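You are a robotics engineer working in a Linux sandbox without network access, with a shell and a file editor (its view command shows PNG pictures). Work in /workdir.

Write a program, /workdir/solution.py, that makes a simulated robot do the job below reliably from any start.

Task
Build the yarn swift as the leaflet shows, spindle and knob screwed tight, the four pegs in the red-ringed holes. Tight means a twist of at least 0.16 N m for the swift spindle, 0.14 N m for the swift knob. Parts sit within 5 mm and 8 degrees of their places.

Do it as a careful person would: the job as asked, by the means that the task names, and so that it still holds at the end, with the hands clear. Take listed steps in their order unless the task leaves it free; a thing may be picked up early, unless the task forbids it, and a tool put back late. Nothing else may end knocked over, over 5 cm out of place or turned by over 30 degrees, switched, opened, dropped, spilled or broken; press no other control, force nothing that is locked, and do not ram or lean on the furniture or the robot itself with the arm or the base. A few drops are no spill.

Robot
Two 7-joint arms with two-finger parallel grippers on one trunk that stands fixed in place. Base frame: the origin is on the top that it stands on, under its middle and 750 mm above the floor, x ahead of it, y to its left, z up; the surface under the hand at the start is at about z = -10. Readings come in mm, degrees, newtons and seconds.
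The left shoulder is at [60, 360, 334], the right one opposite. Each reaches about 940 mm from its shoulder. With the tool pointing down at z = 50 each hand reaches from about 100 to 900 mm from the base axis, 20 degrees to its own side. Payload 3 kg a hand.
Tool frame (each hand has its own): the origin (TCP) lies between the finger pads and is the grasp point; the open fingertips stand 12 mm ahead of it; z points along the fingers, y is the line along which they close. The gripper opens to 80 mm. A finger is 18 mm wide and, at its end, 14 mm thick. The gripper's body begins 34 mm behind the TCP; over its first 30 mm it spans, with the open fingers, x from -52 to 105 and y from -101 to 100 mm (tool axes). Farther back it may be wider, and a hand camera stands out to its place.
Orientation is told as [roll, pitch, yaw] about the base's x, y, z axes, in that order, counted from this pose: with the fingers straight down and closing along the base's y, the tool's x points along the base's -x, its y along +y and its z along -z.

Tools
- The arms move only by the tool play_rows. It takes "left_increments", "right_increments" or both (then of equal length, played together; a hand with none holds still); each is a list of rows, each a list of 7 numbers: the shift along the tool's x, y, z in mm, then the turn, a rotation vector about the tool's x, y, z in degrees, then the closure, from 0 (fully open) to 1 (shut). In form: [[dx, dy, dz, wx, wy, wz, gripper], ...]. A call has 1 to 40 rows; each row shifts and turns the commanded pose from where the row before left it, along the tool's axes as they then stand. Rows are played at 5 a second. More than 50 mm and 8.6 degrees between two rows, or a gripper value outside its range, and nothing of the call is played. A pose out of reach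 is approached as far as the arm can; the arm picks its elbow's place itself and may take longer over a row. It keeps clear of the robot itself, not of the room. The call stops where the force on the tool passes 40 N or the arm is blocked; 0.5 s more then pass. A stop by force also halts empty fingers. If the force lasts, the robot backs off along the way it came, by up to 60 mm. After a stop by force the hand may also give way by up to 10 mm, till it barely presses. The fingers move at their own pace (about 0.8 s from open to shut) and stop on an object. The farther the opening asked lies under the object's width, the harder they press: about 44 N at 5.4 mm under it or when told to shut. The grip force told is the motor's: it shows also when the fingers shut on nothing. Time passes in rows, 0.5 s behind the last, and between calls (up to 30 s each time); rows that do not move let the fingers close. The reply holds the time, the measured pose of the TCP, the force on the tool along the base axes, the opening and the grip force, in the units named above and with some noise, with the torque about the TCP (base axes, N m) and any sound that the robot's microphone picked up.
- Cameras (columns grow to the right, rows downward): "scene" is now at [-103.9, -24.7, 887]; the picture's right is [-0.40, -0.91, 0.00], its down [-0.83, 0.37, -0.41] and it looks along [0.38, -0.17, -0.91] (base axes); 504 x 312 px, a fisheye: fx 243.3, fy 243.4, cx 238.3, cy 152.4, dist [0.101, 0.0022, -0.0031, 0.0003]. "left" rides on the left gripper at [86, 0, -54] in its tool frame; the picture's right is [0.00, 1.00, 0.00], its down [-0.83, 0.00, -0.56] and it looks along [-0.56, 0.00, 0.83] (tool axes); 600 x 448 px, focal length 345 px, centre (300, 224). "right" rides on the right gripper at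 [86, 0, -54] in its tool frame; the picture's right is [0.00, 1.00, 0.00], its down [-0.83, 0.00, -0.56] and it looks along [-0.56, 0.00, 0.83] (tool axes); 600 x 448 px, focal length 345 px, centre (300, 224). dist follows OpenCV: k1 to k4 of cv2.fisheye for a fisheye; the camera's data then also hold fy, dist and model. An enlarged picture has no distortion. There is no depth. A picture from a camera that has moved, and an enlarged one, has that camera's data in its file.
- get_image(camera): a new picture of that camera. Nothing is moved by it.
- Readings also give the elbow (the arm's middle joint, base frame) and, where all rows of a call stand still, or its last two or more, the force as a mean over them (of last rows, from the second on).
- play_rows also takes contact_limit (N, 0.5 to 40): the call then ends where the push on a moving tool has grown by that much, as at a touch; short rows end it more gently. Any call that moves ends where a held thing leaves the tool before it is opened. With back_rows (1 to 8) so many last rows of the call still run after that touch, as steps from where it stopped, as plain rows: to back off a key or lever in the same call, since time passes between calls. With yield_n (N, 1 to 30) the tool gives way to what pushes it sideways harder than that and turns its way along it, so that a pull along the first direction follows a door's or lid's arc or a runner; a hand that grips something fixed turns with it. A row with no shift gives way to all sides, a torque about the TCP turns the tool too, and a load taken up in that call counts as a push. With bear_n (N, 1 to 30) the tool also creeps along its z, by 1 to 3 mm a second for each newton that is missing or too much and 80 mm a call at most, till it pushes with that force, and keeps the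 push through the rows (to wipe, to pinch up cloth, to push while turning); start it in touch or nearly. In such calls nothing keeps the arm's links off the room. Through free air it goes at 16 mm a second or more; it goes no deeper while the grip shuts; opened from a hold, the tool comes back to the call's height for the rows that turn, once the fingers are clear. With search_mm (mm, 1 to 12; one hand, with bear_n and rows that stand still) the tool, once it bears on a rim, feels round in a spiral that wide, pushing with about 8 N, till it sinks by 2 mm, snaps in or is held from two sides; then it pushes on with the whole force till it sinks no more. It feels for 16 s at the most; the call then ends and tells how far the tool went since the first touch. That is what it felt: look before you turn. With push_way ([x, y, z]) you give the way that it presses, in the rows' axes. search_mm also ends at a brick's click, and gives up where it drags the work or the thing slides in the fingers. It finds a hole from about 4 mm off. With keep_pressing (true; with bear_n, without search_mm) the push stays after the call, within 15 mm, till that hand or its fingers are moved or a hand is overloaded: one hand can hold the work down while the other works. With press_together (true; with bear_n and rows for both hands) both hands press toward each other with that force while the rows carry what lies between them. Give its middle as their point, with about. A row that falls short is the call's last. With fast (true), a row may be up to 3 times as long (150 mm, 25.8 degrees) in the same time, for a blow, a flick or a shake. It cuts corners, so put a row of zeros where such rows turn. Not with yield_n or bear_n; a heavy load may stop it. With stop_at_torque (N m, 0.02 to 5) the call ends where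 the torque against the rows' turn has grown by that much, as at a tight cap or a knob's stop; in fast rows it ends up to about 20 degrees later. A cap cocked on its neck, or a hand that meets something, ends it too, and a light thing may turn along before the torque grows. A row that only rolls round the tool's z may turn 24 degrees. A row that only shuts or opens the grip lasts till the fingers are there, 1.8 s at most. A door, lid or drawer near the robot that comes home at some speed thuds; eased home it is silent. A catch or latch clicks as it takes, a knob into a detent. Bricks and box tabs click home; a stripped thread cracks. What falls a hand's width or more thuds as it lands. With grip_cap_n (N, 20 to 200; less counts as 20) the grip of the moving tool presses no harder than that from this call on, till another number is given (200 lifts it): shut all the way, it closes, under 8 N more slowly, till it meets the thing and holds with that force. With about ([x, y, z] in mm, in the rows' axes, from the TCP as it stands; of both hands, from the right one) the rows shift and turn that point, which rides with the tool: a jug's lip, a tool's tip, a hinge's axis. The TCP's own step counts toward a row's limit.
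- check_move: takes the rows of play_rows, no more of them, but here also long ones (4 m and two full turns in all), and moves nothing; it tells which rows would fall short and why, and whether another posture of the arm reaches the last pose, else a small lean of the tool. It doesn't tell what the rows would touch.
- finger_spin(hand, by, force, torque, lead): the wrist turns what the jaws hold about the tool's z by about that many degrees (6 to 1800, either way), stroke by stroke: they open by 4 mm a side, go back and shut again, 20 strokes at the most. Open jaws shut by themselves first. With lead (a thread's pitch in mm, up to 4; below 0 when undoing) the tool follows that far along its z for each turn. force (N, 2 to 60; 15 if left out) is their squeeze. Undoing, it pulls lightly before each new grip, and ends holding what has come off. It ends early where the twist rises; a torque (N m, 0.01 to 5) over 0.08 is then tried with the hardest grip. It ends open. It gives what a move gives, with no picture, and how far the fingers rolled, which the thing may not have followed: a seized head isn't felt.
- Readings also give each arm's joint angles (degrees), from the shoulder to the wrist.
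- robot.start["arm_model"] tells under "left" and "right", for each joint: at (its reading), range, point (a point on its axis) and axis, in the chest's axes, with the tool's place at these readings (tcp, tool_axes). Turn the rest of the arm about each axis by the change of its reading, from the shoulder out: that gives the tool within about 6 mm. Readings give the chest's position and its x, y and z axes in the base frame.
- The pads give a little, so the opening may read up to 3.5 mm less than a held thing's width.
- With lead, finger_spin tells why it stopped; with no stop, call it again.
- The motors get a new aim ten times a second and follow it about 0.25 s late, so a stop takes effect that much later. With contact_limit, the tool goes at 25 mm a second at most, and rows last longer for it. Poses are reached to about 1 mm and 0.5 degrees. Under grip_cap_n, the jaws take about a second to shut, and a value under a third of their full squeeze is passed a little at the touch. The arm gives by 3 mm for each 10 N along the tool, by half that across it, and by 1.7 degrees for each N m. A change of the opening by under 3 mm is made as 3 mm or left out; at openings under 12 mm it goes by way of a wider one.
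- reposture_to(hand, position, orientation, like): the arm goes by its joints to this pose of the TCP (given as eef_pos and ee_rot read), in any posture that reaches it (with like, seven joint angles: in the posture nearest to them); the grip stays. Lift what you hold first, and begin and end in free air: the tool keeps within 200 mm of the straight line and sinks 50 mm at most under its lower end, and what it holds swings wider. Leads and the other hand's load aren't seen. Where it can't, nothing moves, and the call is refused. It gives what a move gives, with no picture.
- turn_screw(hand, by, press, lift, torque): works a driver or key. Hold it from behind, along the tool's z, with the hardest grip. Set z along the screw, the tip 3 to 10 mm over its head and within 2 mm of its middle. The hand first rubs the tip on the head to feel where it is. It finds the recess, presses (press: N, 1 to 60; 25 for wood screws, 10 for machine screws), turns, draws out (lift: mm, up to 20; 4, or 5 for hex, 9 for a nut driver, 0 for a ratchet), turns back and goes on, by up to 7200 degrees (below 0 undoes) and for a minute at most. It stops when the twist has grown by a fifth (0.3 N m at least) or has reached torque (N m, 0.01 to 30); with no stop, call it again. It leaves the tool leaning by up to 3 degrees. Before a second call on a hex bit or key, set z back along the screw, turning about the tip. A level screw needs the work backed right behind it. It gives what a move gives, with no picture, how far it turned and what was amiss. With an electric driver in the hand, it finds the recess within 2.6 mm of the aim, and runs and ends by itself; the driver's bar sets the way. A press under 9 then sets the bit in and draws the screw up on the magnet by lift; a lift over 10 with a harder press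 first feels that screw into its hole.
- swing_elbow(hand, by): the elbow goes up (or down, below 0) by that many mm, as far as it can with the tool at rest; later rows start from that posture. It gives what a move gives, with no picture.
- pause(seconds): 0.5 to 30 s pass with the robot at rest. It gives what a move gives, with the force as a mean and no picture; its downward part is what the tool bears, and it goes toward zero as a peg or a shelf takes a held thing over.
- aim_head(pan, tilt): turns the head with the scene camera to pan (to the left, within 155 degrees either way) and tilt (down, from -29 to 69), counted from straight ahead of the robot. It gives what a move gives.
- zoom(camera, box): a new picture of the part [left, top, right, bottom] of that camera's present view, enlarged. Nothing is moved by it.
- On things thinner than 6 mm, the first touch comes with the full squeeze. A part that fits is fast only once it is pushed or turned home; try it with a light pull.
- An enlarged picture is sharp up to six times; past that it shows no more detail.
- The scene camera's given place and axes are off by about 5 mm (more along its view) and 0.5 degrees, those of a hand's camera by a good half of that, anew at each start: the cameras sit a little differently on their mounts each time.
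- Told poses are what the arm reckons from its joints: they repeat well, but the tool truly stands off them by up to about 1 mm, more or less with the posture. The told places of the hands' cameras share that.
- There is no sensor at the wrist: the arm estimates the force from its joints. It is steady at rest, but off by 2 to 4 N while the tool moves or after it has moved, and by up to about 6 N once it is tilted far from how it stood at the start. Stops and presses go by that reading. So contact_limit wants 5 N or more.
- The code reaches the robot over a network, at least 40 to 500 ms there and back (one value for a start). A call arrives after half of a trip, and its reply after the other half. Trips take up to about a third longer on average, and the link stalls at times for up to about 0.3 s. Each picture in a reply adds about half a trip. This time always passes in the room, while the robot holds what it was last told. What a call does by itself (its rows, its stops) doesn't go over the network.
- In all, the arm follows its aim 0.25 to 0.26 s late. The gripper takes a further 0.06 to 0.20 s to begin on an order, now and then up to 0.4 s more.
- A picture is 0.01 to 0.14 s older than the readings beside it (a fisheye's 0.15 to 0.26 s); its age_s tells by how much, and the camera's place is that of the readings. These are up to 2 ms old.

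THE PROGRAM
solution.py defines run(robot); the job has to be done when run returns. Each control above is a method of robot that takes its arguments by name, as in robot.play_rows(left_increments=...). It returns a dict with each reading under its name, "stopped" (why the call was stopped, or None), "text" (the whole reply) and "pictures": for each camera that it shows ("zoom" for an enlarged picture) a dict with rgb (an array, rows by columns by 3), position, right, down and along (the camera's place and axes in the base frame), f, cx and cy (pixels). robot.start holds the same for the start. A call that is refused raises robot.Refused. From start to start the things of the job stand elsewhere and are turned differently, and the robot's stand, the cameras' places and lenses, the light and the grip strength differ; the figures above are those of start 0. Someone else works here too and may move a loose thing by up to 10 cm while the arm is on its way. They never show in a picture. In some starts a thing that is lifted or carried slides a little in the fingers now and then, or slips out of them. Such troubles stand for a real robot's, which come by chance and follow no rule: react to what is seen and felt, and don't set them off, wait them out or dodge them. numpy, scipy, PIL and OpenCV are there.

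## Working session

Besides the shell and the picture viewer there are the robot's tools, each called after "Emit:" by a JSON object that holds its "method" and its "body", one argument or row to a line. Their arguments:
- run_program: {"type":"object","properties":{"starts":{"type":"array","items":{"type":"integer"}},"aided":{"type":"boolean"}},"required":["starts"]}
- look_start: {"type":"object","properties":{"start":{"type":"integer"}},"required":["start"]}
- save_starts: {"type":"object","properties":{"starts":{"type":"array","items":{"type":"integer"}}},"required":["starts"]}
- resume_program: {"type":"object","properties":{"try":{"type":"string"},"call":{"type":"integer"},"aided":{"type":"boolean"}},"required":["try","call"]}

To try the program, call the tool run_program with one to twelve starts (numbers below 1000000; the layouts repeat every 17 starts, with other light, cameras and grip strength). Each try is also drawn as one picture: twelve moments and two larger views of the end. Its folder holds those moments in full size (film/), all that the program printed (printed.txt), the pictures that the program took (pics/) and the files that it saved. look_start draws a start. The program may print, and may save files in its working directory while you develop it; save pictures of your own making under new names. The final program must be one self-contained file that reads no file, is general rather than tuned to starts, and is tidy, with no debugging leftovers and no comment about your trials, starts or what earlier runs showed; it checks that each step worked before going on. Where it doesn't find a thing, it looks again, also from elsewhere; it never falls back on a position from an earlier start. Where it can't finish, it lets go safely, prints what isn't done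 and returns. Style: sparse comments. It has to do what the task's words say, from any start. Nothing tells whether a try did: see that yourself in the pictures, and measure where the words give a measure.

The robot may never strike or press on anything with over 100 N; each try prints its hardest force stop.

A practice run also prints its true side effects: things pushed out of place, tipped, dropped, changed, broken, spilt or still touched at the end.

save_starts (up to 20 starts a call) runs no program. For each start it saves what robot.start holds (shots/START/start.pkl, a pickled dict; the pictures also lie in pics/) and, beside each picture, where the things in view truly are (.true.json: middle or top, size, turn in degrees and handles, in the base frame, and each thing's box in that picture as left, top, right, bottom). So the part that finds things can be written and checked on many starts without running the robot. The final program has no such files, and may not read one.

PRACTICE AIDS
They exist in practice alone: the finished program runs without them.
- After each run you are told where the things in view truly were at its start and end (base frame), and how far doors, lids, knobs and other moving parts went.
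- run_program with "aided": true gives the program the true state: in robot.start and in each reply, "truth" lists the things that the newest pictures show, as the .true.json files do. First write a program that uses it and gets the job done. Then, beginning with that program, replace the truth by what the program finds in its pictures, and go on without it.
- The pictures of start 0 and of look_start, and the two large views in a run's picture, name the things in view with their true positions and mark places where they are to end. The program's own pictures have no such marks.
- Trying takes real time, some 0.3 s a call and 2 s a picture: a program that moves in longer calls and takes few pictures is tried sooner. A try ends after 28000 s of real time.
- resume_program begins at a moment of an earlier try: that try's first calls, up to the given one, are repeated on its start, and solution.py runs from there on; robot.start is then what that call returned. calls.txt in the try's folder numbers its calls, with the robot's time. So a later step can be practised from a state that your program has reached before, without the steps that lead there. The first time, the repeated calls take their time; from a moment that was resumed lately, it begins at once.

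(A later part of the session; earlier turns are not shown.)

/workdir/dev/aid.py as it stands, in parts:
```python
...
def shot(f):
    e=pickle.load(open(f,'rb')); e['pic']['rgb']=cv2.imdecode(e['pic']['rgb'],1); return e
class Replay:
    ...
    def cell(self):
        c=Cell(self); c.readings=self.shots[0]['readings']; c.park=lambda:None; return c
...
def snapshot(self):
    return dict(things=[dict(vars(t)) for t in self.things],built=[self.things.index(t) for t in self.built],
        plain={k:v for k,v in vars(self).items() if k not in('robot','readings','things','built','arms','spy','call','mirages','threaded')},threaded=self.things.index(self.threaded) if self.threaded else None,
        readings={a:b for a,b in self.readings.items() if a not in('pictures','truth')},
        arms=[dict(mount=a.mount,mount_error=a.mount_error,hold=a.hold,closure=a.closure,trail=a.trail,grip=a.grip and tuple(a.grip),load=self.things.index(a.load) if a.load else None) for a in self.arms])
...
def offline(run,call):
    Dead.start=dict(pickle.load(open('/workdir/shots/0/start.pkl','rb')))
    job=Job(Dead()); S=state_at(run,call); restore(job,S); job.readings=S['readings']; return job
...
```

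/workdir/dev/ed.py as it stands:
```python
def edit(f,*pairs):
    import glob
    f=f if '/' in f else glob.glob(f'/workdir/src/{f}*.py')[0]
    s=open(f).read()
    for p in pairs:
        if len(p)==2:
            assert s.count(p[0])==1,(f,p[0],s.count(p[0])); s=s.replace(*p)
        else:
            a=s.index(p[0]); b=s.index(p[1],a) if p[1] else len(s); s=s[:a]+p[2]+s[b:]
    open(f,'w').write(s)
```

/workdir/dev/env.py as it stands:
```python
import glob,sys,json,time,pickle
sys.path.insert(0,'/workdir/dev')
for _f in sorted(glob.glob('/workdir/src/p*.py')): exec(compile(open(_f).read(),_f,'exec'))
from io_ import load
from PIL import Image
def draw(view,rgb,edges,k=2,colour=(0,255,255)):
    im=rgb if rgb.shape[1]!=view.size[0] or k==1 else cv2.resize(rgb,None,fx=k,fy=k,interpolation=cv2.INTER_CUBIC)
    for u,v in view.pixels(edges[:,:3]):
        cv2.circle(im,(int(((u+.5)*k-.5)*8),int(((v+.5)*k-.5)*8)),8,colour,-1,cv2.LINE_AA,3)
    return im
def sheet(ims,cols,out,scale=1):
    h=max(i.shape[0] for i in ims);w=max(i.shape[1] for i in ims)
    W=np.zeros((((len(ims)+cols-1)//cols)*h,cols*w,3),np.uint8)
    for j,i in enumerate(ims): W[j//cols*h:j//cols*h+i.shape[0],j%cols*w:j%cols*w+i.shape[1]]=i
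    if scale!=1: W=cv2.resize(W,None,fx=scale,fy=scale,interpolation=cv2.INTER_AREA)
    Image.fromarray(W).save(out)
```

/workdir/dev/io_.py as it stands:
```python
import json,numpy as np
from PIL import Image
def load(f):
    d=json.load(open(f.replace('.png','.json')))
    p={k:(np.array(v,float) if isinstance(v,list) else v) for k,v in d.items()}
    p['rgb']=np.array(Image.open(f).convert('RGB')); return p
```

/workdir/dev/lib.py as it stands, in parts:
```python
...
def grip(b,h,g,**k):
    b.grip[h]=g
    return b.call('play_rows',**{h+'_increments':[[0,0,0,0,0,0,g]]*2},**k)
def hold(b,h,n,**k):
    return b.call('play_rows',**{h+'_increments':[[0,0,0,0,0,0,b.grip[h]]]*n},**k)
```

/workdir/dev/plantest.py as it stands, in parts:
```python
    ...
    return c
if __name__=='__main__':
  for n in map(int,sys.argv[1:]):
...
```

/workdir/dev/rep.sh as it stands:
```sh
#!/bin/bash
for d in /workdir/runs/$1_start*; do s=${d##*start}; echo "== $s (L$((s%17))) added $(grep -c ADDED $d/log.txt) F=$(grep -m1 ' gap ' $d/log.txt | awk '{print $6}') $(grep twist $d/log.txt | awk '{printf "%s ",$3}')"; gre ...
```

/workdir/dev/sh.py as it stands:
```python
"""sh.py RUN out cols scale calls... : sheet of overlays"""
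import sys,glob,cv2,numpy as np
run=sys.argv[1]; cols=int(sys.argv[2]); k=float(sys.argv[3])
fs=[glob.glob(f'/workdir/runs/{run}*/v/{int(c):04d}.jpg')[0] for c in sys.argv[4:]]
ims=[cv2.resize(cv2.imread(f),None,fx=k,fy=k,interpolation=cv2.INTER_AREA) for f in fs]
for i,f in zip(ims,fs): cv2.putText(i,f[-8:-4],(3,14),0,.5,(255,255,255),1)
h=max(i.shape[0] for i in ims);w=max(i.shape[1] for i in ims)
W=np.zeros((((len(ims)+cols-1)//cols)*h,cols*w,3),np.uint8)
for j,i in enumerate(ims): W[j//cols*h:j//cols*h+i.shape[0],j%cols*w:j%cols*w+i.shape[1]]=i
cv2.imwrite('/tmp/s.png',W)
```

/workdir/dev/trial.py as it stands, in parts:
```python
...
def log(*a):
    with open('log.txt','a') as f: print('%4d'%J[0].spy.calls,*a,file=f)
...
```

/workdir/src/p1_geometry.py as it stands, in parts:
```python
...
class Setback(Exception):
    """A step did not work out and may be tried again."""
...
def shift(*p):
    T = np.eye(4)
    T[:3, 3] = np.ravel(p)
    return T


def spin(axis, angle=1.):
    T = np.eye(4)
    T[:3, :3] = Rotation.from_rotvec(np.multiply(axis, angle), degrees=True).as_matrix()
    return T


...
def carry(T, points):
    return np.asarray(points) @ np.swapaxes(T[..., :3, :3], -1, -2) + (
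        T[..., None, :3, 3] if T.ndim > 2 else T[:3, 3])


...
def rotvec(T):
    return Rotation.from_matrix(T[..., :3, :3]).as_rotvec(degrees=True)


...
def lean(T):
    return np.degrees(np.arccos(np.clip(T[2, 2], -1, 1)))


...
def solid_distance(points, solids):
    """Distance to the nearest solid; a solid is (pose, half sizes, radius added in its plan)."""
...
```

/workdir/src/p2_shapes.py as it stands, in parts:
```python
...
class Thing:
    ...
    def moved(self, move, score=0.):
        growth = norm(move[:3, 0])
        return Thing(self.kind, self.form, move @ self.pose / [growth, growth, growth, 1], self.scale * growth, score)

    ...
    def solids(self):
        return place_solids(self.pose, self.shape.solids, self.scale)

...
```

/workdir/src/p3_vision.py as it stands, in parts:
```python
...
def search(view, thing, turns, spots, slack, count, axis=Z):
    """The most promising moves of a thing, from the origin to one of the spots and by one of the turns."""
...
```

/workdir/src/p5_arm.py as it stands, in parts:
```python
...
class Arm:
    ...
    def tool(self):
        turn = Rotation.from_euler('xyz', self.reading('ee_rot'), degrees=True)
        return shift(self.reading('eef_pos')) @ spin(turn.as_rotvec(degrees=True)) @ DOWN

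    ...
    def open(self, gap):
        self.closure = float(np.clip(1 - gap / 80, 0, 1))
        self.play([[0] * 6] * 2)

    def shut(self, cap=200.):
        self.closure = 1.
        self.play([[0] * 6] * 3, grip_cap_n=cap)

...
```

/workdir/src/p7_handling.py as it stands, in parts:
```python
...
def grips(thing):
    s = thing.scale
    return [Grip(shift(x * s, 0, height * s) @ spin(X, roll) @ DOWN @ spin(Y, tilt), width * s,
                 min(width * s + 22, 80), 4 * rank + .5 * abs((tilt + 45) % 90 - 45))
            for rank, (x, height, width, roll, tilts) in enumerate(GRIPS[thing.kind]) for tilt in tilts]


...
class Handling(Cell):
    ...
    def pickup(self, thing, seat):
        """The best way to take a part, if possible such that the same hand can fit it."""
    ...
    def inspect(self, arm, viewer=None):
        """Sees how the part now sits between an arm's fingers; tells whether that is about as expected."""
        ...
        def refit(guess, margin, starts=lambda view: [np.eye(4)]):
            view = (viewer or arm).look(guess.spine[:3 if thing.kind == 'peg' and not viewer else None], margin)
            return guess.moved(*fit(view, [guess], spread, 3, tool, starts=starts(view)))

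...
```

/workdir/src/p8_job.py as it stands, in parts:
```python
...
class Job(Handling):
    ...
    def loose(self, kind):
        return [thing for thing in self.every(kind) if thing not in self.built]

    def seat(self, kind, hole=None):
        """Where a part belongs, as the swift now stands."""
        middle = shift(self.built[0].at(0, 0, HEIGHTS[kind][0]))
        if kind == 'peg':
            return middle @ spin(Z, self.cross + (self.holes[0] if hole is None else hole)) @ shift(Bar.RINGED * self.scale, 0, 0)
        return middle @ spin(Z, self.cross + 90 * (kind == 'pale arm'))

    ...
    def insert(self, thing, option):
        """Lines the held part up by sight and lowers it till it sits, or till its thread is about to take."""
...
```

```bash
cd /workdir; cat > /tmp/t4.py <<'E'
import sys; sys.argv=['x']
exec(open('/workdir/dev/plantest.py').read())
np.set_printoptions(precision=0,suppress=True,linewidth=200)
j=offline('038_start121',657); j.lost={}
peg=j.loose('peg')[0]; P=peg.pose
for s,dz,dx,dy in ((.93,-5,0,0),(.93,-5,-6,-6),(1,0,0,0),(1.08,4,0,0),(1.08,-4,-8,-8),(1,0,-10,0),(1,0,0,-10)):
    out=[]
    for a in (0,10,20):
        peg.pose=shift(P[:3,3]+[dx,dy,dz])@spin(Z,a); peg.scale=s
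        o=j.pickup(peg,j.seat('peg')); out.append('%.0f %s %s'%(o.cost,o.arm and o.arm.name[0],o.arm and round(lean(o.pose@o.grip.pose@DOWN))))
    print(s,dz,dx,dy,out)
E
python /tmp/t4.py; for s in 2; do python - <<'E'
import json,glob
for f in sorted(glob.glob('/workdir/shots/2/pics/*.true.json')):
    for t in json.load(open(f))['things']:
        if 'peg' in t['name']: print(t['name'],t['centre'],t['size'])
E
done; grep -h "skein" runs/03*_start121/*.txt | head -0
```

```text
0.93 -5 0 0 ['84 l 30', '81 r 45', '83 l 30']
0.93 -5 -6 -6 ['inf None None', 'inf None None', 'inf None None']
1 0 0 0 ['86 l 30', '90 l 45', '85 l 30']
1.08 4 0 0 ['89 l 30', '88 l 45', '70 l 30']
1.08 -4 -8 -8 ['inf None None', 'inf None None', 'inf None None']
1 0 -10 0 ['inf None None', '74 r 45', '86 l 30']
1 0 0 -10 ['inf None None', 'inf None None', 'inf None None']
skein peg [69.0, -130.0, 58.0] [18.0, 18.0, 115.0]
skein peg [34.0, -165.0, 58.0] [18.0, 18.0, 115.0]
skein peg [-2.0, -200.0, 58.0] [18.0, 18.0, 115.0]
skein peg [-37.0, -234.0, 58.0] [18.0, 18.0, 115.0]
skein peg [69.0, -130.0, 58.0] [18.0, 18.0, 115.0]
skein peg [34.0, -165.0, 58.0] [18.0, 18.0, 115.0]
skein peg [-2.0, -200.0, 58.0] [18.0, 18.0, 115.0]
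skein peg [-37.0, -234.0, 58.0] [18.0, 18.0, 115.0]
skein peg [69.0, -130.0, 58.0] [18.0, 18.0, 115.0]
skein peg [34.0, -165.0, 58.0] [18.0, 18.0, 115.0]
skein peg [-2.0, -200.0, 58.0] [18.0, 18.0, 115.0]
skein peg [-37.0, -234.0, 58.0] [18.0, 18.0, 115.0]
```

```bash
cd /workdir; python - <<'E'
import sys; sys.path.insert(0,'dev')
from ed import edit
edit('p5',("solids + KEEP_OUT[self.side]\n        poses","solids + self.keep_out\n        poses"),
("self.cell.solids() + KEEP_OUT[self.side]","self.cell.solids() + self.keep_out"),
("""    def tool_balls(self):""","""    @property
    def keep_out(self):
        return [(pose, half, radius - min(3 * self.cell.setbacks, 15)) for pose, half, radius in KEEP_OUT[self.side]]

    def tool_balls(self):"""))
edit('p6',("self.head_error = np.eye(4)\n        self.arms","self.head_error, self.setbacks = np.eye(4), 0\n        self.arms"))
edit('p8',("        setbacks = 0\n        while","        while"),("                setbacks = 0","                self.setbacks = 0"),("setbacks += 1","self.setbacks += 1"),("if setbacks > PATIENCE","if self.setbacks > PATIENCE"),
("""        if not option.arm:
            raise Setback(f'the {thing.kind} cannot be reached')
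        self.take""","""        if not option.arm:
            thing.pose = thing.pose @ spin(Z, 0 if thing.is_bar else 10)
            raise Setback(f'the {thing.kind} cannot be reached')
        self.take"""))
E
grep -n "setbacks" src/*.py; python dev/plantest.py 6
```

```text
src/p5_arm.py:62:        return [(pose, half, radius - min(3 * self.cell.setbacks, 15)) for pose, half, radius in KEEP_OUT[self.side]]
src/p6_cell.py:16:        self.head_error, self.setbacks = np.eye(4), 0
src/p8_job.py:297:                self.setbacks = 0
src/p8_job.py:299:                self.setbacks += 1
src/p8_job.py:300:                if self.setbacks > PATIENCE:
6 [ 259. -221.] R134/1 R42/1 | L3 L11 R125 R30/1 R27/1 R53/5 R35/3 | R241 L11 R125 R29/1 R27/1 R256/1 R18/1 | L3 L13 R125 R29/1 R36/3 R58/5 R9 21s
```

Emit:
{"method": "run_program", "body": {
  "starts": [131,132,133,134,135,142],
  "aided": true
}}

```text
start 131: the program ran to its end; ended at 1233 s after 620 calls; force stops 0; side effects: none; picture: runs/039_start131/film.png
truly, at the start (base frame, mm): limestone swift foot middle [311.0, 92.0, 28.0], turned -90.0 degrees; brass washer middle [360.0, -97.0, 18.0], turned -81.0 degrees; dark swift arm middle [322.0, 238.0, 3.0], turned -6.0 degrees; pale swift arm middle [544.0, 364.0, 3.0], turned 4.0 degrees; skein peg middle [239.0, -98.0, 56.0], turned -122.0 degrees; skein peg middle [211.0, -141.0, 56.0], turned -122.0 degrees; skein peg middle [184.0, -185.0, 56.0], turned -122.0 degrees; skein peg middle [156.0, -228.0, 56.0], turned -122.0 degrees; swift spindle middle [464.0, -187.0, 10.0], turned 93.0 degrees; swift knob middle [539.0, 60.0, 10.0], turned -107.0 degrees; leaflet middle [740.0, -191.0, 118.0], turned -91.0 degrees; washer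 block middle [360.0, -97.0, 8.0], turned -81.0 degrees
truly, at the end (base frame, mm): limestone swift foot middle [311.0, 92.0, 28.0], turned -90.0 degrees; dark swift arm middle [311.0, 92.0, 152.0], turned -45.0 degrees; pale swift arm middle [311.0, 92.0, 152.0], turned 45.0 degrees; skein peg middle [210.0, 192.0, 206.0], turned 164.0 degrees; skein peg middle [410.0, 192.0, 206.0], turned -78.0 degrees; skein peg middle [212.0, -9.0, 206.0], turned -137.0 degrees; skein peg middle [412.0, -7.0, 206.0], turned 162.0 degrees; swift spindle middle [311.0, 92.0, 113.0], turned -3.0 degrees; swift knob middle [311.0, 92.0, 184.0], turned 42.0 degrees
The swift is built.

start 132: the program ran to its end; ended at 533 s after 346 calls; force stops 0; side effects: swift lower is still touched; picture: runs/039_start132/film.png
truly, at the start (base frame, mm): limestone swift foot middle [387.0, 166.0, 26.0], turned -174.0 degrees; brass washer middle [400.0, 4.0, 17.0], turned -129.0 degrees; dark swift arm middle [443.0, 288.0, 3.0], turned -3.0 degrees; pale swift arm middle [467.0, 454.0, 3.0], turned 24.0 degrees; skein peg middle [338.0, -193.0, 52.0], turned -111.0 degrees; skein peg middle [322.0, -237.0, 52.0], turned -111.0 degrees; skein peg middle [305.0, -280.0, 52.0], turned -111.0 degrees; skein peg middle [289.0, -324.0, 52.0], turned -111.0 degrees; swift spindle middle [239.0, 91.0, 10.0], turned -132.0 degrees; swift knob middle [291.0, -112.0, 10.0], turned -115.0 degrees; leaflet middle [571.0, -221.0, 136.0], turned -90.0 degrees; washer block middle [400.0, 4.0, 8.0], turned -129.0 degrees; peg block middle [314.0, -259.0, 3.0], turned -111.0 degrees
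truly, at the end (base frame, mm): limestone swift foot middle [387.0, 166.0, 26.0], turned -174.0 degrees; brass washer middle [387.0, 166.0, 127.0], turned 141.0 degrees; dark swift arm middle [386.0, 166.0, 239.0], turned -30.0 degrees; pale swift arm middle [467.0, 454.0, 3.0], turned 24.0 degrees; skein peg middle [338.0, -193.0, 52.0], turned -111.0 degrees; skein peg middle [322.0, -237.0, 52.0], turned -111.0 degrees; skein peg middle [305.0, -280.0, 52.0], turned -111.0 degrees; skein peg middle [289.0, -324.0, 52.0], turned -111.0 degrees; swift spindle middle [387.0, 166.0, 104.0], turned -18.0 degrees; swift knob middle [291.0, -112.0, 10.0], turned -115.0 degrees; washer block middle [400.0, 4.0, 8.0], turned -129.0 degrees; leaflet middle [571.0, -221.0, 136.0], turned -90.0 degrees

start 133: the program ran to its end; ended at 557 s after 316 calls; force stops 0; side effects: swift lower is still touched; picture: runs/039_start133/film.png
truly, at the start (base frame, mm): limestone swift foot middle [408.0, -63.0, 34.0], turned -21.0 degrees; brass washer middle [364.0, -263.0, 25.0], turned -89.0 degrees; dark swift arm middle [358.0, 92.0, 10.0], turned 4.0 degrees; pale swift arm middle [194.0, 163.0, 10.0], turned 179.0 degrees; skein peg middle [205.0, -288.0, 63.0], turned -68.0 degrees; skein peg middle [224.0, -336.0, 63.0], turned -68.0 degrees; skein peg middle [243.0, -383.0, 63.0], turned -68.0 degrees; skein peg middle [262.0, -430.0, 63.0], turned -68.0 degrees; swift spindle middle [470.0, -256.0, 17.0], turned -135.0 degrees; swift knob middle [122.0, -64.0, 17.0], turned -157.0 degrees; leaflet middle [668.0, -418.0, 141.0], turned -89.0 degrees; washer block middle [364.0, -263.0, 15.0], turned -89.0 degrees; peg block middle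 [233.0, -359.0, 9.0], turned -68.0 degrees
truly, at the end (base frame, mm): limestone swift foot middle [408.0, -63.0, 34.0], turned -21.0 degrees; brass washer middle [407.0, -63.0, 144.0], turned 121.0 degrees; dark swift arm middle [407.0, -63.0, 259.0], turned 60.0 degrees; pale swift arm middle [194.0, 163.0, 10.0], turned 179.0 degrees; skein peg middle [205.0, -288.0, 63.0], turned -68.0 degrees; skein peg middle [224.0, -336.0, 63.0], turned -68.0 degrees; skein peg middle [243.0, -383.0, 63.0], turned -68.0 degrees; skein peg middle [262.0, -430.0, 63.0], turned -68.0 degrees; swift spindle middle [408.0, -63.0, 119.0], turned 55.0 degrees; swift knob middle [122.0, -64.0, 17.0], turned -157.0 degrees; washer block middle [364.0, -263.0, 15.0], turned -89.0 degrees; peg block middle [233.0, -359.0, 9.0], turned -68.0 degrees

start 134: the program ran to its end; ended at 1096 s after 674 calls; force stops 0; side effects: none; picture: runs/039_start134/film.png
truly, at the start (base frame, mm): limestone swift foot middle [357.0, 243.0, 35.0], turned 98.0 degrees; brass washer middle [350.0, 65.0, 26.0], turned -93.0 degrees; dark swift arm middle [373.0, 382.0, 11.0], turned 5.0 degrees; pale swift arm middle [295.0, 516.0, 11.0], turned -179.0 degrees; skein peg middle [147.0, -7.0, 64.0], turned -79.0 degrees; skein peg middle [157.0, -58.0, 64.0], turned -79.0 degrees; skein peg middle [167.0, -108.0, 64.0], turned -79.0 degrees; skein peg middle [176.0, -159.0, 64.0], turned -79.0 degrees; swift spindle middle [361.0, -59.0, 18.0], turned -107.0 degrees; swift knob middle [196.0, 253.0, 18.0], turned 179.0 degrees; leaflet middle [621.0, -176.0, 126.0], turned -72.0 degrees; washer block middle [350.0, 65.0, 16.0], turned -93.0 degrees
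truly, at the end (base frame, mm): limestone swift foot middle [357.0, 243.0, 35.0], turned 98.0 degrees; dark swift arm middle [356.0, 242.0, 160.0], turned -29.0 degrees; pale swift arm middle [356.0, 242.0, 160.0], turned -119.0 degrees; skein peg middle [232.0, 312.0, 216.0], turned -48.0 degrees; skein peg middle [425.0, 368.0, 215.0], turned 130.0 degrees; skein peg middle [482.0, 173.0, 215.0], turned -19.0 degrees; skein peg middle [287.0, 116.0, 215.0], turned -137.0 degrees; swift spindle middle [357.0, 243.0, 122.0], turned 47.0 degrees; swift knob middle [357.0, 243.0, 192.0], turned -135.0 degrees
The swift is built.

start 135: the program ran to its end; ended at 548 s after 321 calls; force stops 0; side effects: swift lower is still touched; picture: runs/039_start135/film.png
truly, at the start (base frame, mm): limestone swift foot middle [351.0, 133.0, 32.0], turned 8.0 degrees; brass washer middle [272.0, -21.0, 24.0], turned -96.0 degrees; dark swift arm middle [367.0, 294.0, 9.0], turned -179.0 degrees; pale swift arm middle [455.0, 378.0, 9.0], turned -11.0 degrees; skein peg middle [264.0, -152.0, 60.0], turned -66.0 degrees; skein peg middle [284.0, -197.0, 60.0], turned -66.0 degrees; skein peg middle [304.0, -243.0, 60.0], turned -66.0 degrees; skein peg middle [324.0, -288.0, 60.0], turned -66.0 degrees; swift spindle middle [497.0, -72.0, 16.0], turned -52.0 degrees; swift knob middle [500.0, 80.0, 16.0], turned 65.0 degrees; leaflet middle [705.0, -119.0, 134.0], turned -102.0 degrees
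truly, at the end (base frame, mm): limestone swift foot middle [351.0, 133.0, 32.0], turned 8.0 degrees; brass washer middle [351.0, 132.0, 140.0], turned 113.0 degrees; dark swift arm middle [350.0, 134.0, 253.0], turned -75.0 degrees; pale swift arm middle [455.0, 378.0, 9.0], turned -11.0 degrees; skein peg middle [264.0, -152.0, 60.0], turned -66.0 degrees; skein peg middle [284.0, -197.0, 60.0], turned -66.0 degrees; skein peg middle [304.0, -243.0, 60.0], turned -66.0 degrees; skein peg middle [324.0, -288.0, 60.0], turned -66.0 degrees; swift spindle middle [351.0, 133.0, 115.0], turned 47.0 degrees; swift knob middle [500.0, 80.0, 16.0], turned 65.0 degrees; washer block middle [272.0, -21.0, 14.0], turned -96.0 degrees

start 142: the program ran to its end; ended at 1208 s after 665 calls; force stops 0; side effects: none; picture: runs/039_start142/film.png
truly, at the start (base frame, mm): limestone swift foot middle [259.0, -221.0, 28.0], turned 83.0 degrees; brass washer middle [385.0, -436.0, 20.0], turned -90.0 degrees; dark swift arm middle [359.0, -64.0, 5.0], turned 8.0 degrees; pale swift arm middle [251.0, 56.0, 5.0], turned -167.0 degrees; skein peg middle [277.0, -528.0, 56.0], turned -119.0 degrees; skein peg middle [253.0, -572.0, 56.0], turned -119.0 degrees; skein peg middle [229.0, -615.0, 56.0], turned -119.0 degrees; skein peg middle [205.0, -659.0, 56.0], turned -119.0 degrees; swift spindle middle [453.0, -250.0, 12.0], turned 175.0 degrees; swift knob middle [448.0, -554.0, 12.0], turned -109.0 degrees; washer block middle [385.0, -436.0, 10.0], turned -90.0 degrees; peg block middle [241.0, -593.0, 4.0], turned -119.0 degrees; leaflet middle [721.0, -360.0, 133.0], turned -81.0 degrees
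truly, at the end (base frame, mm): limestone swift foot middle [258.0, -221.0, 28.0], turned 83.0 degrees; brass washer middle [258.0, -220.0, 136.0], turned -59.0 degrees; dark swift arm middle [259.0, -220.0, 149.0], turned 0.0 degrees; pale swift arm middle [259.0, -220.0, 149.0], turned 90.0 degrees; skein peg middle [258.0, -358.0, 202.0], turned -88.0 degrees; skein peg middle [121.0, -220.0, 202.0], turned -1.0 degrees; skein peg middle [260.0, -83.0, 202.0], turned 60.0 degrees; skein peg middle [397.0, -221.0, 202.0], turned 150.0 degrees; swift spindle middle [258.0, -221.0, 111.0], turned 156.0 degrees; swift knob middle [258.0, -221.0, 180.0], turned -103.0 degrees
The swift is built.
```

```bash
cd /workdir; dev/rep.sh 039
```

```text
== 131 (L12) added 9 F=37.3 0.22 0.24 
 619 VERDICT sp 0/-0/0 da 0/0/0 pa 0/0/0 kn 0/0/0 sk -1/-0/2 sk -2/-0/3 sk -2/-0/3 sk -2/-0/2
== 132 (L13) added 2 F=27.1 0.30 
 118 SETBACK the spindle has moved
 330 SETBACK the dark arm slid in the fingers
 333 set_down left
 333 SETBACK no room to set the dark arm down
 335 set_down left
 335 SETBACK no room to set the dark arm down
 337 set_down left
 337 SETBACK no room to set the dark arm down
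 339 set_down left
== 133 (L14) added 2 F=36.3 0.30 
 298 SETBACK the dark arm slid in the fingers
 301 set_down left
 301 SETBACK no room to set the dark arm down
 303 set_down left
 303 SETBACK no room to set the dark arm down
 305 set_down left
 305 SETBACK no room to set the dark arm down
 307 set_down left
 307 SETBACK no room to set the dark arm down
== 134 (L15) added 9 F=25.9 0.24 0.38 
 130 set_down left
 673 VERDICT sp 0/1/0 da 1/-0/0 pa 1/-0/0 kn 0/-0/0 sk -2/1/3 sk -2/0/1 sk -1/0/1 sk 1/0/0
== 135 (L16) added 2 F=36.7 0.26 
 301 SETBACK the dark arm slid in the fingers
 304 set_down right
 304 SETBACK no room to set the dark arm down
 306 set_down right
 306 SETBACK no room to set the dark arm down
 308 set_down right
 308 SETBACK no room to set the dark arm down
 310 set_down right
 310 SETBACK no room to set the dark arm down
== 142 (L6) added 9 F=37.8 0.41 0.33 
 289 SETBACK the knob has moved
 305 set_down right
 664 VERDICT sp 0/-0/0 br 1/-0/0 da 1/0/0 pa 1/0/0 kn 0/0/0 sk -2/0/2 sk -2/0/1 sk -1/0/2 sk 0/0/1
```

```bash
cd /workdir; for s in 132 133 135 131; do grep -A12 "take dark" runs/039_start$s/log.txt | grep "inspect\|gap\|SETB" | head -6; done; python dev/sh.py 039_start133 3 .7 $(ls runs/039_start133/v | tail -30 | cut -c1-4 | awk '$1>=286 && $1<=301'); ls runs/039_start133/v | tail -22 | tr '\n' ' '
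```

```text
 321  gap 28.0 of 28.0 26.6 [1.5 0.3 0.3]
 325  inspect dark arm 0.62 [-0.5  0.1  0.1  0.  -0.   0.2]
 330  inspect dark arm 0.88 [-14.9  -0.    1.7  -0.2  35.7   0. ]
 330 SETBACK the dark arm slid in the fingers
 333  inspect dark arm 0.88 [ 0.2  0.   0.2 -0.  -0.   0. ]
 333 SETBACK no room to set the dark arm down
 289  gap 30.6 of 30.5 36.1 [-0.5  1.1 -2.3]
 293  inspect dark arm 0.62 [-1.  -0.1  0.6 -0.   0.2  0.1]
 298  inspect dark arm 0.88 [16.3  0.  19.  -0.1 56.6  0. ]
 298 SETBACK the dark arm slid in the fingers
 301  inspect dark arm 0.88 [-0.1 -0.   0.2  0.   0.  -0.1]
 301 SETBACK no room to set the dark arm down
 292  gap 29.7 of 29.7 36.7 [ 0.2  0.  -1.7]
 296  inspect dark arm 0.63 [-0.7  0.1  0.5 -0.1 -0.  -0.1]
 301  inspect dark arm 0.90 [12.2 -0.  18.2  0.2 51.9 -0.1]
 301 SETBACK the dark arm slid in the fingers
 304  inspect dark arm 0.91 [ 0.2 -0.   0.2 -0.  -0.   0. ]
 304 SETBACK no room to set the dark arm down
 313  gap 30.8 of 30.7 37.5 [-0.7  1.3  1.8]
 316  inspect dark arm 0.75 [-0.1 -0.2 -0.2  0.1 -1.   0.1]
 319  inspect dark arm 0.74 [ 0.4  0.1 -0.  -0.1  0.4 -0.1]
 322  inspect dark arm 0.72 [-0.1  0.   0.2 -0.1  0.1 -0.1]
0251.jpg 0261.jpg 0264.jpg 0265.jpg 0267.jpg 0268.jpg 0274.jpg 0280.jpg 0282.jpg 0292.jpg 0293.jpg 0296.jpg 0297.jpg 0298.jpg 0301.jpg 0303.jpg 0305.jpg 0307.jpg 0309.jpg 0311.jpg 0313.jpg 0315.jpg 
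```

View /tmp/s.png

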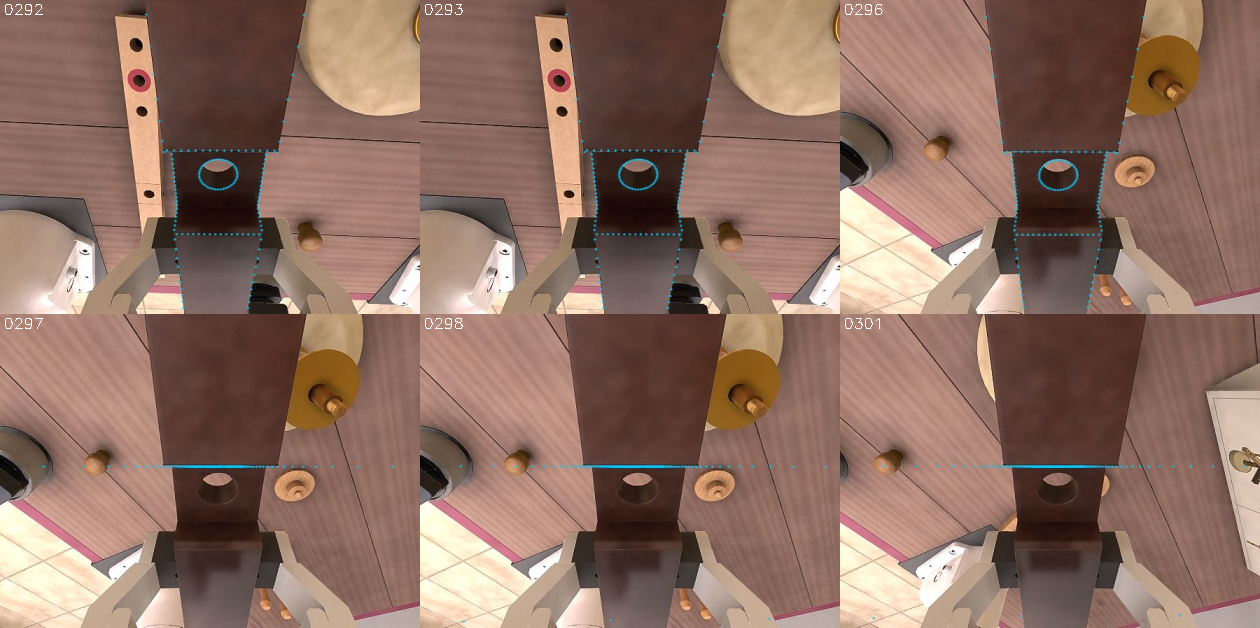

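```bash
cd /workdir; python - <<'E'
import sys; sys.path.insert(0,'dev')
from ed import edit
edit('p7',("""            return [np.eye(4)] + [move @ centred for turns in np.arange(-62, 63, 2).reshape(7, -1)
                                  for move in search(view, thing.moved(centred), turns, spots, 1.2, 2, tool[:3, 1])]
""","""            moves = [move @ centred for turns in np.arange(-62, 63, 2).reshape(7, -1)
                     for move in search(view, thing.moved(centred), turns, spots, 1.2, 2, tool[:3, 1])]
            return [np.eye(4)] + [move for move in moves if clears_hand(thing.moved(move))]

        def clears_hand(guess):
            return solid_distance(carry(tool, [arm.mount[:3, 3], (0, 0, -42), (-34, 0, -55)]), guess.solids()).min() > 14
"""),
("""                found = max(found, refit(slid, 28), key=lambda guess: guess.score + .06 * (guess is found))
""","""                slid = refit(slid, 28)
                found = slid if slid.score > found.score + .06 and clears_hand(slid) else found
"""),
("""        if solid_distance((thing.pose @ grip.pose @ arm.mount)[:3, 3], thing.solids()) < 18:
            return Option()
""",""))
E
cat > /tmp/t5.py <<'E'
exec(open('/workdir/dev/env.py').read()); exec(open('/workdir/dev/aid.py').read())
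np.set_printoptions(precision=0,suppress=True,linewidth=200)
for kind in GRIPS:
    t=Thing(kind,kind,np.eye(4),1.085)
    for g in grips(t):
        print(kind,rotvec(DOWN@g.pose),solid_distance(carry(g.pose,[(86,0,-54),(0,0,-42),(-34,0,-55)]),t.solids()))
E
python /tmp/t5.py
```

```text
spindle [0. 0. 0.] [84. 16. 40.]
spindle [  0. -90.   0.] [53. 22. 35.]
spindle [  0. -75.   0.] [60. 21. 25.]
spindle [  -0. -105.   -0.] [53. 21. 42.]
spindle [  -0. -120.   -0.] [56. 17. 45.]
spindle [  0. 105.   0.] [56. 21. 29.]
spindle [  0. 120.   0.] [70. 17. 27.]
spindle [  0. -90.   0.] [45. 22. 35.]
spindle [  0. -75.   0.] [56. 21. 27.]
spindle [  0. -60.   0.] [70. 17. 24.]
spindle [ 0. 90.  0.] [48. 22. 35.]
spindle [ 0. 75.  0.] [29. 21. 42.]
spindle [ 0. 60.  0.] [22. 17. 45.]
washer [0. 0. 0.] [81. 47. 61.]
washer [ 0. 12.  0.] [87. 47. 54.]
washer [  0. -12.   0.] [76. 47. 66.]
knob [0. 0. 0.] [83. 31. 49.]
knob [ 0. 15.  0.] [85. 30. 47.]
knob [  0. -15.   0.] [83. 30. 52.]
knob [ 0. 30.  0.] [87. 27. 46.]
knob [  0. -45.   0.] [83. 23. 49.]
peg [0. 0. 0.] [81. 13. 37.]
peg [ 0. 15.  0.] [76. 12. 41.]
peg [  0. -15.   0.] [87. 12. 35.]
peg [ 0. 30.  0.] [73. 14. 47.]
peg [  0. -30.   0.] [92. 14. 35.]
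peg [ 0. 45.  0.] [71. 20. 53.]
peg [  0. -45.   0.] [92. 20. 35.]
peg [  0. -90.   0.] [58. 35. 48.]
peg [ 0. 90.  0.] [46. 35. 45.]
peg [  -0. -120.   -0.] [49. 27. 58.]
peg [  0. 120.   0.] [81. 27. 24.]
dark arm [0. 0. 0.] [46. 34. 47.]
dark arm [0. 0. 0.] [46. 34. 47.]
dark arm [ 0. 15.  0.] [67. 33. 37.]
dark arm [  0. -15.   0.] [22. 33. 54.]
dark arm [  0. -30.   0.] [-4. 29. 57.]
dark arm [-90.   0.   0.] [38. 26. 39.]
dark arm [-89. -12.  12.] [14. 24. 46.]
dark arm [90.  0.  0.] [38. 26. 39.]
dark arm [ 89. -12. -12.] [14. 24. 46.]
dark arm [-180.   -0.   -0.] [46. 34. 47.]
dark arm [-178.   -0.   23.] [22. 33. 54.]
pale arm [0. 0. 0.] [46. 34. 47.]
pale arm [0. 0. 0.] [46. 34. 47.]
pale arm [ 0. 15.  0.] [67. 33. 37.]
pale arm [  0. -15.   0.] [22. 33. 54.]
pale arm [  0. -30.   0.] [-4. 29. 57.]
pale arm [-90.   0.   0.] [38. 26. 39.]
pale arm [-89. -12.  12.] [14. 24. 46.]
pale arm [90.  0.  0.] [38. 26. 39.]
pale arm [ 89. -12. -12.] [14. 24. 46.]
pale arm [-180.   -0.   -0.] [46. 34. 47.]
pale arm [-178.   -0.   23.] [22. 33. 54.]
```

```bash
cd /workdir; python - <<'E'
import sys; sys.path.insert(0,'dev')
from ed import edit
edit('p7',("(0, 0, -42), (-34, 0, -55)]","(0, 0, -55), (-34, 0, -66)]"),
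("(0, 15, -15, -30)),\n","(0, 15, -15, 30)),\n"),
("(46, 11, 22, 90, (0, -15)), (46, 11, 22, -90, (0, -15)), (46, 7, 30, 180, (0, -15))]","(46, 11, 22, 90, (0, 15)), (46, 11, 22, -90, (0, 15)), (46, 7, 30, 180, (0, 15))]"))
edit('p8',("if arm.load and arm.load.kind != kind:","if arm.load and (arm.load.kind != kind or self.setbacks % 3 == 2):"))
E
cat > /tmp/t6.py <<'E'
exec(open('/workdir/dev/env.py').read()); exec(open('/workdir/dev/aid.py').read())
np.set_printoptions(precision=1,suppress=True,linewidth=200)
def replay_inspect(run,call):
    j=offline(run,call-1); a=[a for a in j.arms if a.load][0]; n=[call-1]
    def c(name,**k):
        n[0]+=1
        import os
        f=f'/workdir/runs/{run}/d/{n[0]:04d}.pkl'
        if not os.path.exists(f): n[0]-=1; f=f'/workdir/runs/{run}/d/{n[0]:04d}.pkl'
        return {'pictures':{'zoom':shot(f)['pic']}}
    j.call=c; h=a.hold
    try: r=j.inspect(a); print(run,r,'%.2f'%a.load.score,(a.hold@inv(h))[:3,3],rotvec(a.hold@inv(h)))
    except Setback as e: print(run,e)
if __name__=='__main__':
  for r,c in (('039_start132',328),('039_start133',296),('039_start135',299)): replay_inspect(r,c)
E
python /tmp/t6.py; grep -A8 "take dark" runs/038_start130/log.txt | head -12
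```

```text
039_start132 True 0.61 [-0.1 -0.2 -0.2] [ 0.1  0.  -0. ]
039_start133 True 0.62 [-0.6  0.1  0.3] [0.  0.2 0.1]
039_start135 True 0.61 [-0.2  0.  -0.3] [-0.1 -0.2 -0.1]
 319 take dark arm right cost 4 tilt 0 [  0.   0. 170.] [  72.   44.   -1.   74.    1.   61. -109.]
 323  track r dark arm True 0.83>0.81 [334.1 345.2   8.7] [ 0.8 -0.7  0.1]
 325  track r dark arm True 0.81>0.64 [334.5 345.3   8.6] [ 0.4  0.1 -0.2]
 332  gap 30.2 of 30.1 20.6 [-0.7  0.1  2.4]
 337  inspect dark arm 0.63 [ 1.2 -0.2  6.6  0.2 26.4 -0.2]
 337 insert dark arm right cost 3 [  0.   0. 100.] [  73.   13.   -2.  110.   -2.   84. -184.]
 341  inspect dark arm 0.67 [ 0.2  0.2 -0.3 -0.1  0.1  0.1]
 343  inspect dark arm 0.68 [ 0.2  0.1 -0.  -0.  -0.1  0. ]
 347 SETBACK the swift is not where it was
```

```bash
cd /workdir; cat > dev/drops.py <<'E'
"""Practice only: opens the jaws once during the lift, to rehearse finding a part again."""
DROPS={}
def with_drops(chance):
    take=Job.take
    def t(self,thing,option):
        arm=option.arm; dice=DROPS.setdefault('dice',np.random.default_rng(int(abs(self.table)*1e6)))
        close=self.close_on
        def c(*a):
            close(*a)
            if thing.kind not in DROPS and DROPS.setdefault(thing.kind,dice.random()<chance.get(thing.kind,0)):
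                up=arm.trail[0]-arm.tool[:3,3]; arm.move(shift(arm.trail.pop()-arm.tool[:3,3])@arm.tool,15)
                arm.move(shift((arm.trail[0]-arm.tool[:3,3])*.35)@arm.tool,15); log('GAP let go',thing.kind)
                arm.open(arm.gap+4); arm.shut(GRIP_CAP)
        self.close_on=c
        try: take(self,thing,option)
        finally: del self.close_on
    Job.take=t
E
sed -i "s/'spy','call','mirages'/'spy','call','close_on','mirages'/" dev/aid.py
cat > solution.py <<'E'
exec(open('/workdir/dev/trial.py').read()); exec(open('/workdir/dev/drops.py').read()); STOP['setbacks']=14
with_drops({'spindle':.4,'washer':.6,'dark arm':.5,'pale arm':.5,'knob':.8,'peg':1})
E
```

```text
(no output)
```

Emit:
{"method": "run_program", "body": {
  "starts": [146,147,149,150,152,136],
  "aided": true
}}

```text
start 146: the program ran to its end; ended at 445 s after 274 calls; force stops 0; side effects: none; picture: runs/040_start146/film.png
truly, at the start (base frame, mm): limestone swift foot middle [225.0, 212.0, 27.0], turned -93.0 degrees; brass washer middle [485.0, -2.0, 18.0], turned -95.0 degrees; dark swift arm middle [416.0, 453.0, 3.0], turned -8.0 degrees; pale swift arm middle [446.0, 313.0, 3.0], turned -6.0 degrees; skein peg middle [169.0, -24.0, 55.0], turned -95.0 degrees; skein peg middle [165.0, -74.0, 55.0], turned -95.0 degrees; skein peg middle [161.0, -125.0, 55.0], turned -95.0 degrees; skein peg middle [156.0, -175.0, 55.0], turned -95.0 degrees; swift spindle middle [441.0, 158.0, 10.0], turned 68.0 degrees; swift knob middle [337.0, -8.0, 10.0], turned -145.0 degrees; washer block middle [485.0, -2.0, 8.0], turned -95.0 degrees; leaflet middle [635.0, -274.0, 116.0], turned -108.0 degrees
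truly, at the end (base frame, mm): limestone swift foot middle [225.0, 212.0, 27.0], turned -93.0 degrees; brass washer middle [484.0, -2.0, 18.0], turned -95.0 degrees; dark swift arm middle [416.0, 453.0, 3.0], turned -8.0 degrees; pale swift arm middle [446.0, 313.0, 3.0], turned -6.0 degrees; skein peg middle [169.0, -24.0, 55.0], turned -95.0 degrees; skein peg middle [165.0, -74.0, 55.0], turned -95.0 degrees; skein peg middle [161.0, -125.0, 55.0], turned -95.0 degrees; skein peg middle [156.0, -175.0, 55.0], turned -95.0 degrees; swift spindle middle [225.0, 212.0, 112.0], turned -117.0 degrees; swift knob middle [337.0, -8.0, 10.0], turned -145.0 degrees
Stopped: the washer cannot be reached. Not fitted: washer, dark arm, pale arm, knob, peg, peg, peg, peg.

start 147: the program ran to its end; ended at 653 s after 335 calls; force stops 0; side effects: none; picture: runs/040_start147/film.png
truly, at the start (base frame, mm): limestone swift foot middle [168.0, 168.0, 33.0], turned 80.0 degrees; brass washer middle [340.0, 24.0, 24.0], turned -97.0 degrees; dark swift arm middle [334.0, 345.0, 9.0], turned 0.0 degrees; pale swift arm middle [320.0, 482.0, 9.0], turned 177.0 degrees; skein peg middle [203.0, 0.0, 61.0], turned -84.0 degrees; skein peg middle [208.0, -50.0, 61.0], turned -84.0 degrees; skein peg middle [213.0, -100.0, 61.0], turned -84.0 degrees; skein peg middle [218.0, -151.0, 61.0], turned -84.0 degrees; swift spindle middle [427.0, 103.0, 16.0], turned -100.0 degrees; swift knob middle [108.0, -147.0, 16.0], turned -131.0 degrees; leaflet middle [655.0, -86.0, 141.0], turned -91.0 degrees; washer block middle [340.0, 24.0, 14.0], turned -97.0 degrees
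truly, at the end (base frame, mm): limestone swift foot middle [168.0, 168.0, 33.0], turned 80.0 degrees; brass washer middle [340.0, 24.0, 24.0], turned -97.0 degrees; dark swift arm middle [334.0, 345.0, 9.0], turned 0.0 degrees; pale swift arm middle [320.0, 482.0, 9.0], turned 177.0 degrees; skein peg middle [203.0, 0.0, 61.0], turned -84.0 degrees; skein peg middle [208.0, -50.0, 61.0], turned -84.0 degrees; skein peg middle [213.0, -100.0, 61.0], turned -84.0 degrees; skein peg middle [218.0, -151.0, 61.0], turned -84.0 degrees; swift spindle middle [168.0, 168.0, 117.0], turned 139.0 degrees; swift knob middle [108.0, -147.0, 16.0], turned -131.0 degrees
Stopped: the washer cannot be reached. Not fitted: washer, dark arm, pale arm, knob, peg, peg, peg, peg.

start 149: the program ran to its end; ended at 1729 s after 873 calls; force stops 0; side effects: none; picture: runs/040_start149/film.png
truly, at the start (base frame, mm): limestone swift foot middle [387.0, 166.0, 26.0], turned -174.0 degrees; brass washer middle [400.0, 4.0, 17.0], turned -129.0 degrees; dark swift arm middle [443.0, 288.0, 3.0], turned -3.0 degrees; pale swift arm middle [467.0, 454.0, 3.0], turned 24.0 degrees; skein peg middle [338.0, -193.0, 52.0], turned -111.0 degrees; skein peg middle [322.0, -237.0, 52.0], turned -111.0 degrees; skein peg middle [305.0, -280.0, 52.0], turned -111.0 degrees; skein peg middle [289.0, -324.0, 52.0], turned -111.0 degrees; swift spindle middle [239.0, 91.0, 10.0], turned -132.0 degrees; swift knob middle [291.0, -112.0, 10.0], turned -115.0 degrees; leaflet middle [571.0, -220.0, 136.0], turned -90.0 degrees; washer block middle [400.0, 4.0, 8.0], turned -129.0 degrees
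truly, at the end (base frame, mm): limestone swift foot middle [387.0, 166.0, 26.0], turned -174.0 degrees; dark swift arm middle [386.0, 166.0, 139.0], turned -45.0 degrees; pale swift arm middle [386.0, 166.0, 139.0], turned -136.0 degrees; skein peg middle [338.0, -193.0, 52.0], turned -111.0 degrees; skein peg middle [478.0, 74.0, 188.0], turned -6.0 degrees; skein peg middle [293.0, 75.0, 188.0], turned -125.0 degrees; skein peg middle [296.0, 258.0, 189.0], turned -64.0 degrees; swift spindle middle [387.0, 166.0, 104.0], turned -144.0 degrees; swift knob middle [387.0, 166.0, 168.0], turned -60.0 degrees; washer block middle [400.0, 4.0, 8.0], turned -129.0 degrees; leaflet middle [571.0, -220.0, 136.0], turned -90.0 degrees

start 150: the program ran to its end; ended at 514 s after 368 calls; force stops 0; side effects: none; picture: runs/040_start150/film.png
truly, at the start (base frame, mm): limestone swift foot middle [408.0, -63.0, 34.0], turned -21.0 degrees; brass washer middle [364.0, -263.0, 25.0], turned -89.0 degrees; dark swift arm middle [358.0, 92.0, 10.0], turned 4.0 degrees; pale swift arm middle [194.0, 163.0, 10.0], turned 179.0 degrees; skein peg middle [205.0, -288.0, 63.0], turned -68.0 degrees; skein peg middle [224.0, -336.0, 63.0], turned -68.0 degrees; skein peg middle [262.0, -430.0, 63.0], turned -68.0 degrees; swift spindle middle [470.0, -257.0, 17.0], turned -135.0 degrees; swift knob middle [122.0, -64.0, 17.0], turned -157.0 degrees; leaflet middle [668.0, -418.0, 141.0], turned -89.0 degrees; washer block middle [364.0, -263.0, 15.0], turned -89.0 degrees; peg block middle [233.0, -359.0, 9.0], turned -68.0 degrees
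truly, at the end (base frame, mm): limestone swift foot middle [408.0, -63.0, 34.0], turned -21.0 degrees; brass washer middle [363.0, -263.0, 25.0], turned -89.0 degrees; dark swift arm middle [358.0, 92.0, 10.0], turned 4.0 degrees; pale swift arm middle [194.0, 163.0, 10.0], turned 179.0 degrees; skein peg middle [205.0, -288.0, 63.0], turned -68.0 degrees; skein peg middle [224.0, -336.0, 63.0], turned -68.0 degrees; skein peg middle [243.0, -383.0, 63.0], turned -68.0 degrees; skein peg middle [262.0, -430.0, 63.0], turned -68.0 degrees; swift spindle middle [408.0, -63.0, 119.0], turned 7.0 degrees; swift knob middle [122.0, -64.0, 17.0], turned -157.0 degrees
Stopped: the washer cannot be reached. Not fitted: washer, dark arm, pale arm, knob, peg, peg, peg, peg.

start 152: the program ran to its end; ended at 444 s after 287 calls; force stops 0; side effects: none; picture: runs/040_start152/film.png
truly, at the start (base frame, mm): limestone swift foot middle [351.0, 133.0, 32.0], turned 8.0 degrees; brass washer middle [272.0, -21.0, 24.0], turned -96.0 degrees; dark swift arm middle [367.0, 294.0, 9.0], turned -179.0 degrees; pale swift arm middle [455.0, 378.0, 9.0], turned -11.0 degrees; skein peg middle [264.0, -152.0, 60.0], turned -66.0 degrees; skein peg middle [284.0, -197.0, 60.0], turned -66.0 degrees; skein peg middle [304.0, -243.0, 60.0], turned -66.0 degrees; skein peg middle [324.0, -288.0, 60.0], turned -66.0 degrees; swift spindle middle [497.0, -72.0, 16.0], turned -52.0 degrees; swift knob middle [500.0, 80.0, 16.0], turned 65.0 degrees; leaflet middle [705.0, -119.0, 134.0], turned -102.0 degrees; peg block middle [294.0, -220.0, 8.0], turned -66.0 degrees
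truly, at the end (base frame, mm): limestone swift foot middle [351.0, 133.0, 32.0], turned 8.0 degrees; brass washer middle [272.0, -21.0, 24.0], turned -96.0 degrees; dark swift arm middle [367.0, 294.0, 9.0], turned -179.0 degrees; pale swift arm middle [455.0, 378.0, 9.0], turned -11.0 degrees; skein peg middle [264.0, -152.0, 60.0], turned -66.0 degrees; skein peg middle [284.0, -197.0, 60.0], turned -66.0 degrees; skein peg middle [304.0, -243.0, 60.0], turned -66.0 degrees; skein peg middle [324.0, -288.0, 60.0], turned -66.0 degrees; swift spindle middle [351.0, 133.0, 115.0], turned 74.0 degrees; swift knob middle [500.0, 80.0, 16.0], turned 65.0 degrees
Stopped: the washer cannot be reached. Not fitted: washer, dark arm, pale arm, knob, peg, peg, peg, peg.

start 136: the program ran to its end; ended at 3059 s after 1641 calls; force stops 0; side effects: none; picture: runs/040_start136/film.png
truly, at the start (base frame, mm): limestone swift foot middle [281.0, -1.0, 27.0], turned 4.0 degrees; brass washer middle [466.0, -21.0, 18.0], turned -75.0 degrees; dark swift arm middle [333.0, 203.0, 2.0], turned 3.0 degrees; pale swift arm middle [382.0, 384.0, 2.0], turned 4.0 degrees; skein peg middle [278.0, -253.0, 57.0], turned -102.0 degrees; skein peg middle [267.0, -305.0, 57.0], turned -102.0 degrees; skein peg middle [255.0, -356.0, 57.0], turned -102.0 degrees; swift spindle middle [38.0, -211.0, 9.0], turned 63.0 degrees; swift knob middle [448.0, -295.0, 9.0], turned 8.0 degrees; peg block middle [261.0, -331.0, 1.0], turned -102.0 degrees; washer block middle [466.0, -21.0, 7.0], turned -75.0 degrees; leaflet middle [663.0, -336.0, 127.0], turned -100.0 degrees
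truly, at the end (base frame, mm): limestone swift foot middle [281.0, -1.0, 27.0], turned 4.0 degrees; brass washer middle [282.0, -1.0, 142.0], turned 45.0 degrees; dark swift arm middle [281.0, 0.0, 156.0], turned -135.0 degrees; pale swift arm middle [570.0, 87.0, 6.0], turned 135.0 degrees; skein peg middle [278.0, -253.0, 57.0], turned -102.0 degrees; skein peg middle [267.0, -305.0, 57.0], turned -102.0 degrees; skein peg middle [255.0, -356.0, 57.0], turned -102.0 degrees; skein peg middle [244.0, -408.0, 57.0], turned -102.0 degrees; swift spindle middle [281.0, -1.0, 116.0], turned 156.0 degrees; swift knob middle [448.0, -295.0, 9.0], turned 8.0 degrees; washer block middle [466.0, -21.0, 7.0], turned -75.0 degrees; leaflet middle [663.0, -336.0, 127.0], turned -100.0 degrees
```

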